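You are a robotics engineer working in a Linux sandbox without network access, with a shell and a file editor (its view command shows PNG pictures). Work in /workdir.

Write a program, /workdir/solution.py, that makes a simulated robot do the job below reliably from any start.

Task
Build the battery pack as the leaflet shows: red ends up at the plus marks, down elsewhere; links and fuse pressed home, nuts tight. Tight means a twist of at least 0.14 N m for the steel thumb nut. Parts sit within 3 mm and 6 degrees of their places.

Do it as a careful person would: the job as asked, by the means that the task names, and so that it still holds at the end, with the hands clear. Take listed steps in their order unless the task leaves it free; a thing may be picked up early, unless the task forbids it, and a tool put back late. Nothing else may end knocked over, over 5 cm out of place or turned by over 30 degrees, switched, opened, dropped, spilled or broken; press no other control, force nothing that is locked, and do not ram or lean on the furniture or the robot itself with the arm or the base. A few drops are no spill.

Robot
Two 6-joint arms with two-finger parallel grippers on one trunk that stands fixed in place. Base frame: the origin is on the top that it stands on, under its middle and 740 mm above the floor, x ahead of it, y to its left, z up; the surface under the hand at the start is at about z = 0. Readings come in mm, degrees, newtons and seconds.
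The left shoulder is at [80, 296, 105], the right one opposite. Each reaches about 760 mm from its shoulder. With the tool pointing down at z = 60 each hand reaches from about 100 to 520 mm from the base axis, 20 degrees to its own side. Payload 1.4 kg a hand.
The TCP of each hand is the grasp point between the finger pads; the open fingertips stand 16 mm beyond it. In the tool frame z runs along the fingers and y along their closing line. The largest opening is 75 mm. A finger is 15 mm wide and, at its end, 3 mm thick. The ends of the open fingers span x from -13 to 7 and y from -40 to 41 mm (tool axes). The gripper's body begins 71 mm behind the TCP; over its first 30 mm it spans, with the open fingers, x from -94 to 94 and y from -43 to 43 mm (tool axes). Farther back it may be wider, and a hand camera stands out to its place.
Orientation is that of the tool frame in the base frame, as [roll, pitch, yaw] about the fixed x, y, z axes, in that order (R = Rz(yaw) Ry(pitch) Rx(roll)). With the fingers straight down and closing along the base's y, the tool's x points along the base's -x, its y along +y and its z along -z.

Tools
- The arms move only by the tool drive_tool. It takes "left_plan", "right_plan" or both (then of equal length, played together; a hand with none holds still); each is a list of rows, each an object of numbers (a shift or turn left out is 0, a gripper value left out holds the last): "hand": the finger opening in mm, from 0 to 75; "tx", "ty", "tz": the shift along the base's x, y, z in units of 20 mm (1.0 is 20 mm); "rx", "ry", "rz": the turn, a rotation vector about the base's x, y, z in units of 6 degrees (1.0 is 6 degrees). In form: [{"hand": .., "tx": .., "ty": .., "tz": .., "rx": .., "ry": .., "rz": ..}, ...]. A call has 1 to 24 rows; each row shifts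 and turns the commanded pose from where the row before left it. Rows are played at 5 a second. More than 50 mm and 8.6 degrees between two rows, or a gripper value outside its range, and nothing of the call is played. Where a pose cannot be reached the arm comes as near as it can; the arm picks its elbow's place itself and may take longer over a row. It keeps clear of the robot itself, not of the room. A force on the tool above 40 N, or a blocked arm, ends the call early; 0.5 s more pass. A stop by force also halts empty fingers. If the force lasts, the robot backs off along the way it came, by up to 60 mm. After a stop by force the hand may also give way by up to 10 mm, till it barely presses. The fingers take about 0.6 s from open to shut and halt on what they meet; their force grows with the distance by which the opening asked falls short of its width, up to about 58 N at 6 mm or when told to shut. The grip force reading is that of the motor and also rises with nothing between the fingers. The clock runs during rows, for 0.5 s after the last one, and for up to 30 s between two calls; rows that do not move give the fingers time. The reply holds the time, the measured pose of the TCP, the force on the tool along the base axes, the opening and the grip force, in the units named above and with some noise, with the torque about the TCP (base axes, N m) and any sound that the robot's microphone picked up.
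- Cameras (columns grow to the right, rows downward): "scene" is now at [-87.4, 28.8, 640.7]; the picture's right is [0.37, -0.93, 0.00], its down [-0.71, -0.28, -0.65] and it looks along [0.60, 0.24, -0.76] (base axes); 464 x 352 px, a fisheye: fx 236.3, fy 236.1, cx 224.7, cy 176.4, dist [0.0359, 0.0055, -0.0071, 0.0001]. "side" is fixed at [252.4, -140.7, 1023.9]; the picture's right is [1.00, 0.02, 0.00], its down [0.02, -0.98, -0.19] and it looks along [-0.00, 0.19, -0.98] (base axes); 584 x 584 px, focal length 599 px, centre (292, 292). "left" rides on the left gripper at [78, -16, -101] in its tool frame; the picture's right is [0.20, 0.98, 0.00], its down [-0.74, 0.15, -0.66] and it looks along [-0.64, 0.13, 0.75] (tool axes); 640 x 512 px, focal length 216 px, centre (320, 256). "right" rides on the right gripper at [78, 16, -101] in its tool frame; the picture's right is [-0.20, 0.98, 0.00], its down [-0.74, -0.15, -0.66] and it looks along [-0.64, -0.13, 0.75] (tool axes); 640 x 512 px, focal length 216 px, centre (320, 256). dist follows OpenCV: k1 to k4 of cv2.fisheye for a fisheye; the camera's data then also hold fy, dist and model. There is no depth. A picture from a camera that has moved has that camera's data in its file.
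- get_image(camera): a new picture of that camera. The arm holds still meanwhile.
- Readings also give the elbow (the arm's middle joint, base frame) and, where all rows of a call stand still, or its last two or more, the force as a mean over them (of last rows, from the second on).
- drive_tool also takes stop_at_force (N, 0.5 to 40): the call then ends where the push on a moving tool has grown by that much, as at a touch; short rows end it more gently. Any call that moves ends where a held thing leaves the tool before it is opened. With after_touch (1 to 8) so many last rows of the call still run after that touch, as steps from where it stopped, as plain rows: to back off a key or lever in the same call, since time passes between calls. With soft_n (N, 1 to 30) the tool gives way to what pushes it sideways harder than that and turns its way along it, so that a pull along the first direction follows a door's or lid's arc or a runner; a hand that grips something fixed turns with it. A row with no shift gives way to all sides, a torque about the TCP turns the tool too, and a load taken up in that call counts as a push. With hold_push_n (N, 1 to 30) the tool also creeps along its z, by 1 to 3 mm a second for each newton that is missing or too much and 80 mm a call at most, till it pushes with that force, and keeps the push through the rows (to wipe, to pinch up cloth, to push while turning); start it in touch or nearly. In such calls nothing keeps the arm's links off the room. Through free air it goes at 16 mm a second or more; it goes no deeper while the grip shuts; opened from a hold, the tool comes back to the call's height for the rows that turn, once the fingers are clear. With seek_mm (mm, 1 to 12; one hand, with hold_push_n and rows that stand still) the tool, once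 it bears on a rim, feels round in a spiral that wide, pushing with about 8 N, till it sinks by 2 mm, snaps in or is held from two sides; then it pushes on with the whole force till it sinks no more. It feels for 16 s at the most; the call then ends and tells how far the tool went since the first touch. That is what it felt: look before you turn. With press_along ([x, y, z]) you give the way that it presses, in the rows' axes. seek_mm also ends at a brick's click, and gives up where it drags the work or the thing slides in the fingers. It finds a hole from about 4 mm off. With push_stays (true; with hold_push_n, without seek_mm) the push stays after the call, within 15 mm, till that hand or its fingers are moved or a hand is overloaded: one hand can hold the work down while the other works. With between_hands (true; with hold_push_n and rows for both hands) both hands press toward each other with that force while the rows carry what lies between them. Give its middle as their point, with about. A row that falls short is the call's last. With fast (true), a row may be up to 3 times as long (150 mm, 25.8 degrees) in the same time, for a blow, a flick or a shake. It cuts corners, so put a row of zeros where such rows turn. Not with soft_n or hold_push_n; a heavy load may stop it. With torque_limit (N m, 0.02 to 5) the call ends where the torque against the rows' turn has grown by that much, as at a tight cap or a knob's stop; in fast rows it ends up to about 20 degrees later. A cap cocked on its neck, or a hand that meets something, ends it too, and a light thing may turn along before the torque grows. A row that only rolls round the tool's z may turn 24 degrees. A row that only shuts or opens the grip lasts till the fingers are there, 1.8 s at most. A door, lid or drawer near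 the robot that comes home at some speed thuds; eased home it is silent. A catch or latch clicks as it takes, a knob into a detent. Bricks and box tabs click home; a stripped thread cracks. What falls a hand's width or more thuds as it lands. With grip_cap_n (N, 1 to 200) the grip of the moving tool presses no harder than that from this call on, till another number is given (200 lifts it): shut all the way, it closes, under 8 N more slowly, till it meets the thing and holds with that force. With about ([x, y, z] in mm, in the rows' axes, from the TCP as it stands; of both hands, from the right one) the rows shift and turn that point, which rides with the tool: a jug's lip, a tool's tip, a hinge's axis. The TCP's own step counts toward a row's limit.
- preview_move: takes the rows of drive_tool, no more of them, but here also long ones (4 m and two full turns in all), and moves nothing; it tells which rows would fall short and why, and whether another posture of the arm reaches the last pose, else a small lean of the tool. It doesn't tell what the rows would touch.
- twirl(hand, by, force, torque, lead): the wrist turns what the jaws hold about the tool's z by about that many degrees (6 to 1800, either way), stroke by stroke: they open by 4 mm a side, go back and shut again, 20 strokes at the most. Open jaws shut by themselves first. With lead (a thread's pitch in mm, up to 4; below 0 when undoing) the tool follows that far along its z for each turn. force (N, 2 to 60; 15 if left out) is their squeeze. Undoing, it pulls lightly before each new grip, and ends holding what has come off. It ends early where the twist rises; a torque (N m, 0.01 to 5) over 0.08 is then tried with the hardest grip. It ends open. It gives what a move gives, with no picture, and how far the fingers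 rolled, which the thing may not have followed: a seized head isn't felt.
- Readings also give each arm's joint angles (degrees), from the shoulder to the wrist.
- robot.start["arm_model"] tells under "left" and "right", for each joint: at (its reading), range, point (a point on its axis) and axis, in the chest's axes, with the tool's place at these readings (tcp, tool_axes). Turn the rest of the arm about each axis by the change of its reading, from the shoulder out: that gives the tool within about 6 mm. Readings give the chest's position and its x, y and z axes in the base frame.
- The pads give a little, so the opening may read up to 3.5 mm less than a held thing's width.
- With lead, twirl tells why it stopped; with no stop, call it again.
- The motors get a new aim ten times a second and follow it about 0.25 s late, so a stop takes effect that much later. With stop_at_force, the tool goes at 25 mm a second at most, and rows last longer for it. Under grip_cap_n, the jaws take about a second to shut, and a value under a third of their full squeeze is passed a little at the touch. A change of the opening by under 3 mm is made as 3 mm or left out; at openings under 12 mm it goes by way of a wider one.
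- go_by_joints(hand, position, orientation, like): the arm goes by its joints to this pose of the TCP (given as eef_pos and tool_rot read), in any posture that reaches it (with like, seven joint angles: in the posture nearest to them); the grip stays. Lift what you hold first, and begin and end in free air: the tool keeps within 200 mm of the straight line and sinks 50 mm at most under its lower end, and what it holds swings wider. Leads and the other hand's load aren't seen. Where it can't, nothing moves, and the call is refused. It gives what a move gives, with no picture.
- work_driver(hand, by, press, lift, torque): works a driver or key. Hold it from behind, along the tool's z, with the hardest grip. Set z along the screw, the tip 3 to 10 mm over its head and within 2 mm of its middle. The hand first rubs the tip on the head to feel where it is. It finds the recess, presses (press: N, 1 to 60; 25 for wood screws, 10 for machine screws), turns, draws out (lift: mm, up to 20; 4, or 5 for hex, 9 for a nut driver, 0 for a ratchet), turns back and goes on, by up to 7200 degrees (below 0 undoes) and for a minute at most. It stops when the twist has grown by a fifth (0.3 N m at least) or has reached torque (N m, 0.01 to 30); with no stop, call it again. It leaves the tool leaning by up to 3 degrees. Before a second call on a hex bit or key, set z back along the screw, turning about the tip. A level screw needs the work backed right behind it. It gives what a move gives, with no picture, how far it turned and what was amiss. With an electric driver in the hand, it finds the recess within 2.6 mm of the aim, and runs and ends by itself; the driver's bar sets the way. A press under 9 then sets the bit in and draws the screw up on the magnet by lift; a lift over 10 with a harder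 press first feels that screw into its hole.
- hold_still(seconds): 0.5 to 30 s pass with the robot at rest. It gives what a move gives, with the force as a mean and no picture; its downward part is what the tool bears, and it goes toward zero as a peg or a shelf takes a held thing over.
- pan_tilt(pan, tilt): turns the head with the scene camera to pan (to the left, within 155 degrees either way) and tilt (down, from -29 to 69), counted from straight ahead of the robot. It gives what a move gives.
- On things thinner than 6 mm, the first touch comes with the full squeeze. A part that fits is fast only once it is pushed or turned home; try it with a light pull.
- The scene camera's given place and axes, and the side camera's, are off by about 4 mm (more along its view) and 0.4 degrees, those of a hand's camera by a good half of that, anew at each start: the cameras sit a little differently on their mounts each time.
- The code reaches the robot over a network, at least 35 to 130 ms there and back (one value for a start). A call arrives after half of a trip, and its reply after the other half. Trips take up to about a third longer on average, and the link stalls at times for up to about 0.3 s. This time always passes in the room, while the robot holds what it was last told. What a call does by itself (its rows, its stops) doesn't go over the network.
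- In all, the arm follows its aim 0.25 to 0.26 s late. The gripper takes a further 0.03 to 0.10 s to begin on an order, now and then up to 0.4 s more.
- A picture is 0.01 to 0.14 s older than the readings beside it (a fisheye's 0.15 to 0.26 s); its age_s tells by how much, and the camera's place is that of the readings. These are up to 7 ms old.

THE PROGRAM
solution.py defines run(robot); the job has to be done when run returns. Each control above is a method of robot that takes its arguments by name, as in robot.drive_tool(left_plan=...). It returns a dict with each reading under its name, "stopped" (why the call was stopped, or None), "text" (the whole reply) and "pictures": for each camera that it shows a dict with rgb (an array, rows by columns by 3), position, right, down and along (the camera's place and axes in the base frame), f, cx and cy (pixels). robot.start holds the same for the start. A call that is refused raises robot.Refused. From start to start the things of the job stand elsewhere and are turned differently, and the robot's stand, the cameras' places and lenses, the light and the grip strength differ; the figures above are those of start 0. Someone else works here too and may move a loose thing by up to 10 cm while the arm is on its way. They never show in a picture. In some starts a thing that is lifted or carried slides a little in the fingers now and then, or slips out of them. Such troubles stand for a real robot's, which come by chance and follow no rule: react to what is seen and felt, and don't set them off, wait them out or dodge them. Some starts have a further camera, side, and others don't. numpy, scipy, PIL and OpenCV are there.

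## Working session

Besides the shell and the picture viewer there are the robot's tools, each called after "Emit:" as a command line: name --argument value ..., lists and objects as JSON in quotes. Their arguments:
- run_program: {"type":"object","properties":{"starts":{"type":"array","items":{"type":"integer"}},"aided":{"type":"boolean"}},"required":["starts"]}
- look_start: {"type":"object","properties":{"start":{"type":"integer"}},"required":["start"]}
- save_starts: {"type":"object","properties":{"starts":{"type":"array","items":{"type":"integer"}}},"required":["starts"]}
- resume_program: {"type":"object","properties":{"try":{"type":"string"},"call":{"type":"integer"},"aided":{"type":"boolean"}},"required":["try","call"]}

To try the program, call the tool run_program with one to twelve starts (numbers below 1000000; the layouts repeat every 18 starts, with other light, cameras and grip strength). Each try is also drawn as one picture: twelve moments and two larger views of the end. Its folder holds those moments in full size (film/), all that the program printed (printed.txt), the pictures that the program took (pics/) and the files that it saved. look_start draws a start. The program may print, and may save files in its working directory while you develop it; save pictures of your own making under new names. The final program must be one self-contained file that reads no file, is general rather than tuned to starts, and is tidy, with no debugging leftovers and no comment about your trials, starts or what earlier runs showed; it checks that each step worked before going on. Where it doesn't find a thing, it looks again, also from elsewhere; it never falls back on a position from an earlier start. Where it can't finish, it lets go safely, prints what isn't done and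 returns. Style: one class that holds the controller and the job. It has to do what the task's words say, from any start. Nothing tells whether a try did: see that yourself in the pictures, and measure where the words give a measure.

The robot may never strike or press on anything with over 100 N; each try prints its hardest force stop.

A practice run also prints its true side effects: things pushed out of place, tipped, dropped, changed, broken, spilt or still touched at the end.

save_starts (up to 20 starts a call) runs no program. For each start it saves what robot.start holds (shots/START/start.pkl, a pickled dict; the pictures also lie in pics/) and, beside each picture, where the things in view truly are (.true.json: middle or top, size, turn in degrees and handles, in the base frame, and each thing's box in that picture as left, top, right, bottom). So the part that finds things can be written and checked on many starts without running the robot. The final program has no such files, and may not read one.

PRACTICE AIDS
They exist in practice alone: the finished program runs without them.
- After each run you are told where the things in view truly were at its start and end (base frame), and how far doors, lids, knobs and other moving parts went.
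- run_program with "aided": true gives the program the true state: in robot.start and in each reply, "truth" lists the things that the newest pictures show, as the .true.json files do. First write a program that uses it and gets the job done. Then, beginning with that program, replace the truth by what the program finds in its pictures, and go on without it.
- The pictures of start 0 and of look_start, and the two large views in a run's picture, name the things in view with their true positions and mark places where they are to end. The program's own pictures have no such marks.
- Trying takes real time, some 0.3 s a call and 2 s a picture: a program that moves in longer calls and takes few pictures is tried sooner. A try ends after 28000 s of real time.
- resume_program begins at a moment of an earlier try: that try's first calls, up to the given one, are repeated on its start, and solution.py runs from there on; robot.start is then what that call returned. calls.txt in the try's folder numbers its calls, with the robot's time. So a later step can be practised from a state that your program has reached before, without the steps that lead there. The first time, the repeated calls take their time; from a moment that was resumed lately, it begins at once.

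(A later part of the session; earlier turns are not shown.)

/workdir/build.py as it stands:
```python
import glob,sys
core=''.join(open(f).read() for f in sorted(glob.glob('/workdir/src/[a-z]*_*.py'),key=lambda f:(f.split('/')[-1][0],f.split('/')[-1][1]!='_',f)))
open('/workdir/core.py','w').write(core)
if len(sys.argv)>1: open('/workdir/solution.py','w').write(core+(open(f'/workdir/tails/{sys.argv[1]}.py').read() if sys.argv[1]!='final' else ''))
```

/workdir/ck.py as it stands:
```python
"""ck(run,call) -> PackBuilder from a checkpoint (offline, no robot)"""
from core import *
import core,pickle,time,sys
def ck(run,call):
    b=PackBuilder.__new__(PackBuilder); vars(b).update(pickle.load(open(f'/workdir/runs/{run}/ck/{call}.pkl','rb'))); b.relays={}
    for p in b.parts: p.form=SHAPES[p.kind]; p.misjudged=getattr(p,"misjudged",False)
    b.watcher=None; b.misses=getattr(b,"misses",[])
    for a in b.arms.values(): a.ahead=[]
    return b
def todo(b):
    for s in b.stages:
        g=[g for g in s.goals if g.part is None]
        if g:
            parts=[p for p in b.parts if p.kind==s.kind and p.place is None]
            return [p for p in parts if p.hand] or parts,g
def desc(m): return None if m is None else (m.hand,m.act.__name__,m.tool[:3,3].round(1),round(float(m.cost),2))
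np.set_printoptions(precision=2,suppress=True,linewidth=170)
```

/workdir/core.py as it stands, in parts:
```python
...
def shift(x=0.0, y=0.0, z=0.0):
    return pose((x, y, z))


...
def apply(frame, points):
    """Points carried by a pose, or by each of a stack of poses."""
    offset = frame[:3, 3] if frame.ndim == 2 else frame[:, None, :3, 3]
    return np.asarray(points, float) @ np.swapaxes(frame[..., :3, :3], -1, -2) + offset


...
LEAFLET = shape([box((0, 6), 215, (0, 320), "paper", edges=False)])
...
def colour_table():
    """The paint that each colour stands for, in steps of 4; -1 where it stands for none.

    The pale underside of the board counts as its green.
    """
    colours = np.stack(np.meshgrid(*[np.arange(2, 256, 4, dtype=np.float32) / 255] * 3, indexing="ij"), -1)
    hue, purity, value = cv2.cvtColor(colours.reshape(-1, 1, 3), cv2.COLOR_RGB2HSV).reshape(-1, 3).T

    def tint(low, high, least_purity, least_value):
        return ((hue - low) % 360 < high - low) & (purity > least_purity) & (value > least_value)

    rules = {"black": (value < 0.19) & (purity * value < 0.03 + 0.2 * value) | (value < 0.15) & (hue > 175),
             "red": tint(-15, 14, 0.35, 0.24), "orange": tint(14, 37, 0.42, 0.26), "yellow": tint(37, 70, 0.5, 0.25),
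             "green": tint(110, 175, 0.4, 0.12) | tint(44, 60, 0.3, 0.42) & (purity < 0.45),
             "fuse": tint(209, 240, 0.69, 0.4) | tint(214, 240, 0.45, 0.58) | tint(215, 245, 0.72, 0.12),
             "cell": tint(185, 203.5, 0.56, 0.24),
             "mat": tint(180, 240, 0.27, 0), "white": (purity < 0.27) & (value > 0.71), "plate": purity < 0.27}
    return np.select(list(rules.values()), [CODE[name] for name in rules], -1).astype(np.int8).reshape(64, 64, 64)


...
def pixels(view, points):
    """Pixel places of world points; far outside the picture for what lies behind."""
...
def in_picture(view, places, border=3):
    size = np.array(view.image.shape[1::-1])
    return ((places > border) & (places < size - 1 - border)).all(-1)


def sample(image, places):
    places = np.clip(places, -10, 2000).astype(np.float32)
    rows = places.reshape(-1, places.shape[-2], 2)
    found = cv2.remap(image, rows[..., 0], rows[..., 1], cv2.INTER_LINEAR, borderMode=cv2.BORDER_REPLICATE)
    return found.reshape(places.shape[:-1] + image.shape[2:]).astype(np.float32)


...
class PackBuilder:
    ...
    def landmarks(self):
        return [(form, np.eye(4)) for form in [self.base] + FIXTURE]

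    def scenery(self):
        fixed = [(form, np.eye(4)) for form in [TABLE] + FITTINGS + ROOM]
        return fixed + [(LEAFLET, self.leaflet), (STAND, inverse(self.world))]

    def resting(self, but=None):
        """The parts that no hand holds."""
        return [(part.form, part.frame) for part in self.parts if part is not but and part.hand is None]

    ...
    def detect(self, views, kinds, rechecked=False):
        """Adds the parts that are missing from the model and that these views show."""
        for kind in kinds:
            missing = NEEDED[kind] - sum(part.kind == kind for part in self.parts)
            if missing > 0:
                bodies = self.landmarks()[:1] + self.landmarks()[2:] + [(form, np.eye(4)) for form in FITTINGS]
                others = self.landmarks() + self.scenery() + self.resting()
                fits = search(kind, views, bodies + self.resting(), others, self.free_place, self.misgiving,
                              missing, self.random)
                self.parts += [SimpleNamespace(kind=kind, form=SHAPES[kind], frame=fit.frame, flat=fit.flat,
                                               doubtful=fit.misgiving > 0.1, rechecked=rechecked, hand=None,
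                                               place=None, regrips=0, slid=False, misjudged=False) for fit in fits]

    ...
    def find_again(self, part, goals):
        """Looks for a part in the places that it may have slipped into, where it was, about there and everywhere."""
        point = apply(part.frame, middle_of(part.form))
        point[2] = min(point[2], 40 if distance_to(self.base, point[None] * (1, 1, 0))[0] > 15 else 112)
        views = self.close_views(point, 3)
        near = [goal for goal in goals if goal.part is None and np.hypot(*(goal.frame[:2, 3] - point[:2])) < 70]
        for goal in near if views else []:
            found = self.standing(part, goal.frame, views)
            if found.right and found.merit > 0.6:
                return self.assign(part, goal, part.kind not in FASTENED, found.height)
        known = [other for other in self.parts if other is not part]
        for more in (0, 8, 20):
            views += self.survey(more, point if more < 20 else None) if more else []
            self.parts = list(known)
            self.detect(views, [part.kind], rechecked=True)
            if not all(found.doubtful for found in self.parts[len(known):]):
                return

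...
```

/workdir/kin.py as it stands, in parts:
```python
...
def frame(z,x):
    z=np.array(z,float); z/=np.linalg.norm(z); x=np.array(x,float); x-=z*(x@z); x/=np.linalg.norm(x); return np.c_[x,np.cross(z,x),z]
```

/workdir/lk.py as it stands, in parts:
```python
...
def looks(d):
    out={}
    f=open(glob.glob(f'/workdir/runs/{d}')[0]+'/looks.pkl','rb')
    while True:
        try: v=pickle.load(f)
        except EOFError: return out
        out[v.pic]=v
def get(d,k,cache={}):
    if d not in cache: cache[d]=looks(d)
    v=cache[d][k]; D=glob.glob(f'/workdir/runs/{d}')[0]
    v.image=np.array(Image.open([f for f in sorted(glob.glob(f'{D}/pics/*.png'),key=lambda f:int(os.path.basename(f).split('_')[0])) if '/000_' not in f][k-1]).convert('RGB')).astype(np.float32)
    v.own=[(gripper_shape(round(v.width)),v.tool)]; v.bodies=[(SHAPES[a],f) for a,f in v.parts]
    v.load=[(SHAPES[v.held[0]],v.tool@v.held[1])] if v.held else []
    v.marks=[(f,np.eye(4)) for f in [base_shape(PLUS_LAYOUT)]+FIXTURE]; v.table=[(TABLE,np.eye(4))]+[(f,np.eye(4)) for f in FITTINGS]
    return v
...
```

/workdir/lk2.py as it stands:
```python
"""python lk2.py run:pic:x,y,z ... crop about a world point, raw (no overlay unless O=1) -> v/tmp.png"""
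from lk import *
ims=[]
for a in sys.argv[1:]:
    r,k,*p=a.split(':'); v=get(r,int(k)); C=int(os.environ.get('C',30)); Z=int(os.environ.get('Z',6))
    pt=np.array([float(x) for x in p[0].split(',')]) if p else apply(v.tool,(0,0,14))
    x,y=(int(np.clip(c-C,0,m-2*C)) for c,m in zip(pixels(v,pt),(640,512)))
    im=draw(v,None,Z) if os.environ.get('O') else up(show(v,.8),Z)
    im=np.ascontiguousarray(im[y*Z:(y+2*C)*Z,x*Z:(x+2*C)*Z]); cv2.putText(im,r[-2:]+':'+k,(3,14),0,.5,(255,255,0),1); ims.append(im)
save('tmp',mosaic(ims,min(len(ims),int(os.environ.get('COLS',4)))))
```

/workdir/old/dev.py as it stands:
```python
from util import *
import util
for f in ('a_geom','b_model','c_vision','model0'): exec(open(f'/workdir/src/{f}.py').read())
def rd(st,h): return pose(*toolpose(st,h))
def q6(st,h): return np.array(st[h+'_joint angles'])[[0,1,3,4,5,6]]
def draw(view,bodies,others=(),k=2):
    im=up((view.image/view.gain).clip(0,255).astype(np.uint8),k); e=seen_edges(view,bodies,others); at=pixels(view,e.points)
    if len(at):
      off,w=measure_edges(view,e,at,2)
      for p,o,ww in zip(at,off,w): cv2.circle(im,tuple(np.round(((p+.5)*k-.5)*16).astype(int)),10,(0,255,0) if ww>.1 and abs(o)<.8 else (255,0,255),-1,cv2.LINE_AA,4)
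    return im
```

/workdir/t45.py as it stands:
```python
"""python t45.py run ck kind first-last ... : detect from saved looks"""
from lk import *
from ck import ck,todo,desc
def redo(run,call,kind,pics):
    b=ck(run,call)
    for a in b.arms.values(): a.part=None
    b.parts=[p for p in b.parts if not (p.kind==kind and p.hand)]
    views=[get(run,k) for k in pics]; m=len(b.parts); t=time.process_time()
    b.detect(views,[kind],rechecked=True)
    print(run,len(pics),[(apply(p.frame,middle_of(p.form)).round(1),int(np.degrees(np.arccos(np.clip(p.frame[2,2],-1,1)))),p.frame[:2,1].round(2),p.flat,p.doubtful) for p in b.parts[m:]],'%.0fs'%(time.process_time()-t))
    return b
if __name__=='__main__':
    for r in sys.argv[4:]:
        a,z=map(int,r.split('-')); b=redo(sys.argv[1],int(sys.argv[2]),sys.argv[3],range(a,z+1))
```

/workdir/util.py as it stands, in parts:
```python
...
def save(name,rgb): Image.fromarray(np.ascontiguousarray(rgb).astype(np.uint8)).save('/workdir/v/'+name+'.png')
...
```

```bash
cd /workdir && cat > /tmp/x.py <<'E'
import sys; sys.path.insert(0,'/workdir')
from lk import *
for r in sorted(glob.glob('/workdir/runs/0[34][90]_*'))[-22:]:
    r=os.path.basename(r); L=looks(r); out=[]
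    ks=[k for k,v in L.items() if any(a=='board' for a,f in v.parts)]
    for k in ks[::7]:
        v=L[k]; F=next(f for a,f in v.parts if a=='board'); P=apply(F,np.array((6.1,46.1,10.3))+np.random.uniform(-1,1,size=(30,3))*(5,3,0))
        d=P-v.frame[:3,3]
        if np.linalg.norm(d[0])>260 or d[0]@v.frame[:3,2]<.7*np.linalg.norm(d[0]): continue
        v=get(r,k); at=pixels(v,P)
        if not in_picture(v,at,3).all(): continue
        c=sample(v.image,at)/v.gain; h=cv2.cvtColor((c/255).astype(np.float32)[None],cv2.COLOR_RGB2HSV)[0]; h=h[(h[:,0]>40)&(h[:,0]<65)&(h[:,1]>.4)]
        if len(h)>20: out.append('%.2f'%np.median(h[:,1]))
        if len(out)>5: break
    print(r[-3:],' '.join(out),end=' | ')
E
python /tmp/x.py; python - <<'E'
from PIL import Image
im=Image.open('/workdir/runs/040_start171/film/10_1613s.png'); print(im.size); im.save('/workdir/v/tmp.png')
E
```

```text
144 0.84 0.96 0.92 0.99 0.83 0.95 | 145 0.94 0.95 0.92 0.94 0.92 0.91 | 147 0.45 0.81 0.80 0.92 0.93 0.92 | 149 0.92 0.90 0.89 0.92 0.87 0.77 | 150 0.51 0.76 0.75 0.76 0.90 0.89 | 153 0.89 0.82 0.84 0.93 0.91 0.90 | 155 0.88 0.90 0.95 0.95 0.96 0.94 | 158 0.90 0.88 0.88 0.87 0.84 0.82 | 159 0.94 0.90 0.97 0.91 0.91 0.91 | 161 0.80 0.95 0.75 0.75 | 162 0.87 0.90 0.95 | 163 0.97 0.91 0.91 0.85 0.86 0.57 | 164 0.90 0.93 0.90 0.80 0.59 0.89 | 165 0.47 0.72 | 166 0.94 0.99 0.87 0.83 0.58 0.65 | 167 0.94 0.66 0.89 0.87 0.90 0.94 | 168 0.77 0.92 0.93 | 169 0.95 0.92 0.94 0.96 0.94 0.95 | 170 0.71 0.86 0.87 0.88 0.90 0.92 | 171 0.84 0.94 0.90 0.92 0.91 0.94 | 172 0.88 0.95 0.95 0.91 0.85 0.89 | 173 0.93 0.91 0.90 0.88 0.92 0.88 | (640, 400)
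```

View /workdir/v/tmp.png

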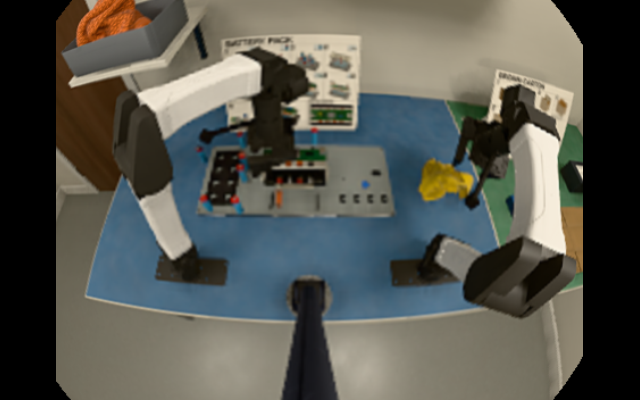

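```bash
cd /workdir && sed -n '893,925p' runs/040_start171/out.txt | cut -c1-110 | head -16; K=$(sed -n '893,925p' runs/040_start171/out.txt | grep -o "look [0-9]*" | cut -c6- | head -12); a=""; for k in $K; do a="$a 040_start171:$k:120,80,10"; done; C=170 Z=1 COLS=4 python lk2.py $a
```

```text
  look 347 l UNSURE 0.95/28 [0.2 -0.0 -0.1 -0.0 -0.0 -0.1] tcp [147.4 95.8 130.9]
  look 348 l sure 0.87/276 [-0.4 -0.5 0.7 0.0 -0.1 -0.1] tcp [146.1 134.6 114.4]
 detect 3 views 1s 
   TRUE [] EST []
  look 349 l sure 0.84/109 [0.7 0.3 -0.0 -0.0 -0.0 -0.3] tcp [99.8 203.8 119.5]
  look 350 l sure 0.97/161 [0.2 -0.3 0.2 -0.0 0.0 -0.0] tcp [79.1 83.9 115.9]
  look 351 l sure 0.91/257 [-1.0 0.7 0.1 0.0 -0.1 -0.2] tcp [76.7 -12.9 145.1]
  look 352 l sure 0.78/362 [-0.3 0.5 0.1 -0.2 -0.1 0.1] tcp [53.8 120.9 112.1]
  look 353 l sure 0.79/234 [-0.9 0.5 -0.3 -0.2 -0.1 0.0] tcp [122.9 -12.3 135.2]
  look 354 l sure 0.87/191 [-0.4 -0.2 -0.0 -0.1 -0.1 -0.0] tcp [20.1 223.4 125.2]
  look 355 r sure 0.83/276 [0.4 -0.3 0.2 -0.1 -0.1 -0.1] tcp [109.3 112.8 129.3]
  look 356 r sure 0.86/333 [-1.0 0.2 0.3 -0.2 0.0 -0.1] tcp [76.9 47.4 141.6]
 detect 11 views 12s 
   TRUE [] EST []
  look 357 l sure 0.78/149 [-1.5 -0.2 0.1 -0.1 -0.1 0.2] tcp [-105.8 422.1 111.7]
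  look 358 l sure 0.89/203 [0.4 -0.3 0.0 -0.0 -0.1 -0.0] tcp [83.0 218.6 134.8]
```

View /workdir/v/tmp.png

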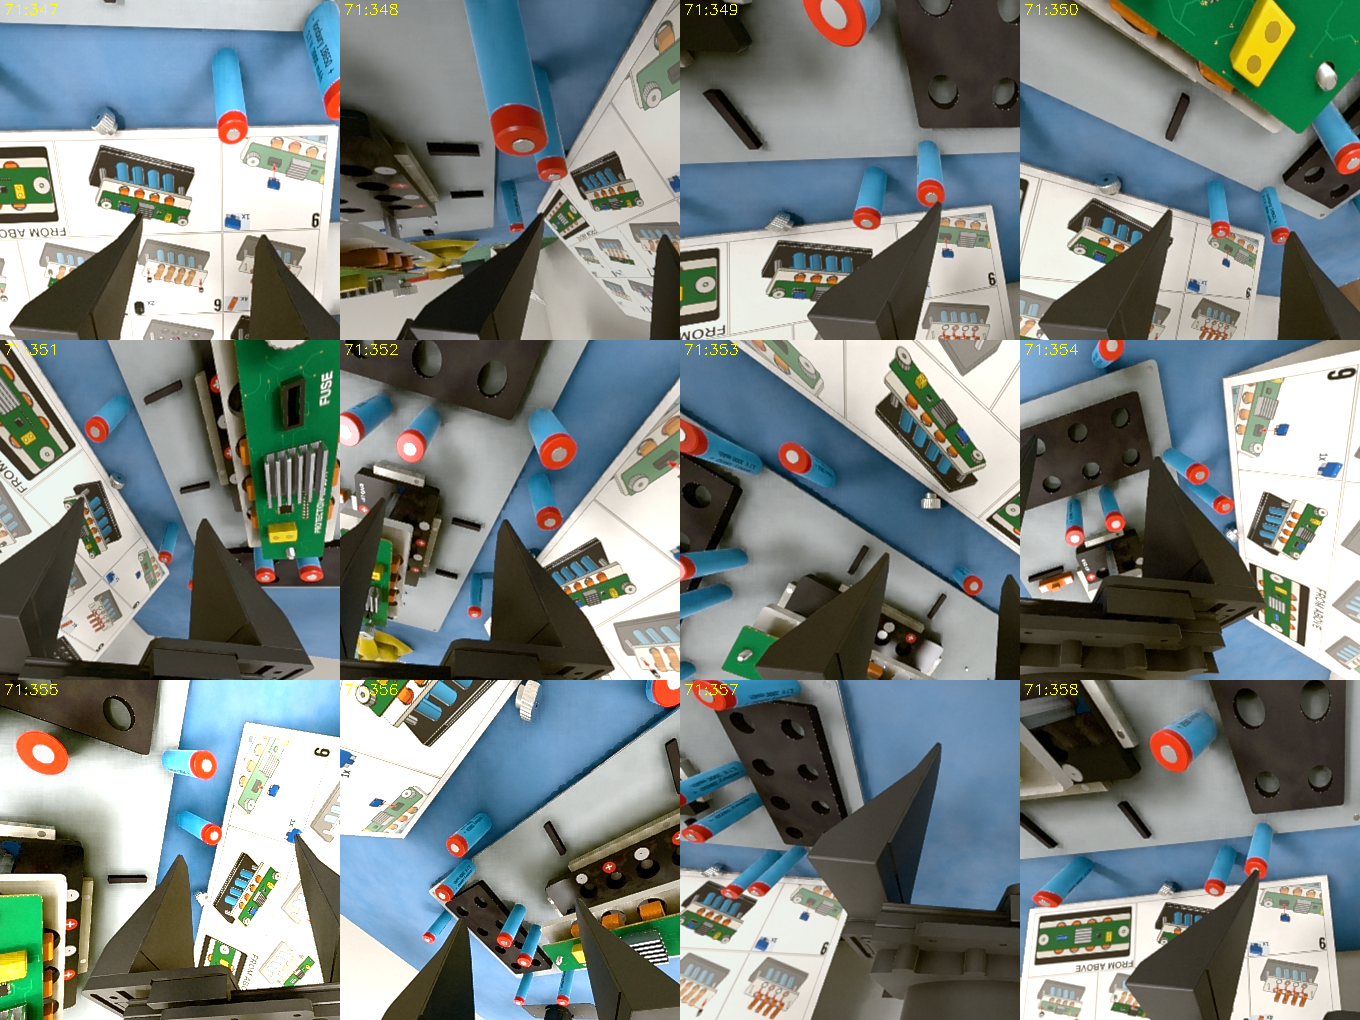

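```bash
cd /workdir && cat > /tmp/x.py <<'E'
import sys; sys.path.insert(0,'/workdir'); from ed import *
sub('c_vision','''"orange": tint(14, 37, 0.42, 0.26), "yellow": tint(37, 70, 0.5, 0.25),
             "green": tint(110, 175, 0.4, 0.12) | tint(44, 60, 0.3, 0.42) & (purity < 0.45),
''','''"orange": tint(14, 37, 0.42, 0.26),
             "green": tint(110, 175, 0.4, 0.12) | tint(46, 58, 0.29, 0.33) & (purity < 0.61),
             "yellow": tint(37, 70, 0.5, 0.25),
''')
sub('e4_','if found.right and found.merit > 0.6:','if found.right and max(found.score, found.merit) > 0.6:')
sub('e2_','''                others = self.landmarks() + self.scenery() + self.resting()
                fits''','''                bodies += [(LEAFLET, self.leaflet @ shift(z=-2))] * (kind == "nut")
                others = self.landmarks() + self.scenery() + self.resting()
                fits''')
E
python /tmp/x.py; python build.py; (python t45.py 040_start171 987 nut 346-348 346-356 346-376; python t45.py 040_start163 658 board 220-222 224-226) & python t45.py 040_start163 768 board 260-262 260-270 260-290; wait;  python -c "
from ck import *; print(ck('040_start171',987).leaflet)"
```

```text
040_start171 3 [(array([173.3,  19.9,   9.5]), 90, array([-0., -0.]), True, np.False_)] 2s
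040_start171 11 [(array([172.8,  19.1,   9.5]), 90, array([-0., -0.]), True, np.False_)] 12s
040_start171 31 [(array([173. ,  18.8,   9.5]), 89, array([0., 0.]), True, np.False_)] 14s
040_start163 3 [] 2s
040_start163 3 [(array([85.5, -8.8, 30.6]), 4, array([0.29, 0.95]), False, np.False_)] 3s
040_start163 3 [] 4s
040_start163 11 [] 9s
040_start163 31 [(array([ 121.9, -283.5,   23.5]), 28, array([0.36, 0.93]), False, np.False_)] 20s
[[  0.97  -0.03   0.24 185.  ]
 [  0.03   1.     0.01  20.  ]
 [ -0.24   0.     0.97   0.  ]
 [  0.     0.     0.     1.  ]]
```

```bash
cd /workdir && ls && wc -l src/*.py && awk 'length>120' src/*.py | head && cat resume.txt 2>/dev/null; cat build.py
```

```text
G.pkl
__pycache__
both.sh
build.py
ck.py
core.py
dev.py
devjob.py
devlog.py
dry.py
dry2.py
ed.py
errs.py
ex.py
fi.py
kin.py
lg.sh
lk.py
lk2.py
mix.json
old
pics
reg.pkl
runs
seg.sh
shots
sm.py
solution.py
src
st.sh
start0
stress.json
t10.py
t11.py
t12.py
t13.py
t14.py
t15.py
t16.py
t17.py
t18.py
t19.py
t20.py
t21.py
t22.py
t23.py
t24.py
t25.py
t26.py
t27.py
t28.py
t29.py
t30.py
t31.py
t32.py
t33.py
t34.py
t35.py
t36.py
t37.py
t38.py
t39.py
t40.py
t41.py
t42.py
t43.py
t44.py
t45.py
t46.py
t8.py
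t9.py
tails
util.py
v
   276 src/a_geom.py
   127 src/b2_things.py
   149 src/b_model.py
   436 src/c2_find.py
   350 src/c_vision.py
   174 src/d_grips.py
   291 src/e1_motion.py
   174 src/e2_look.py
   268 src/e3_plan.py
   443 src/e4_handle.py
   151 src/e5_job.py
  2839 total
import glob,sys
core=''.join(open(f).read() for f in sorted(glob.glob('/workdir/src/[a-z]*_*.py'),key=lambda f:(f.split('/')[-1][0],f.split('/')[-1][1]!='_',f)))
open('/workdir/core.py','w').write(core)
if len(sys.argv)>1: open('/workdir/solution.py','w').write(core+(open(f'/workdir/tails/{sys.argv[1]}.py').read() if sys.argv[1]!='final' else ''))
```

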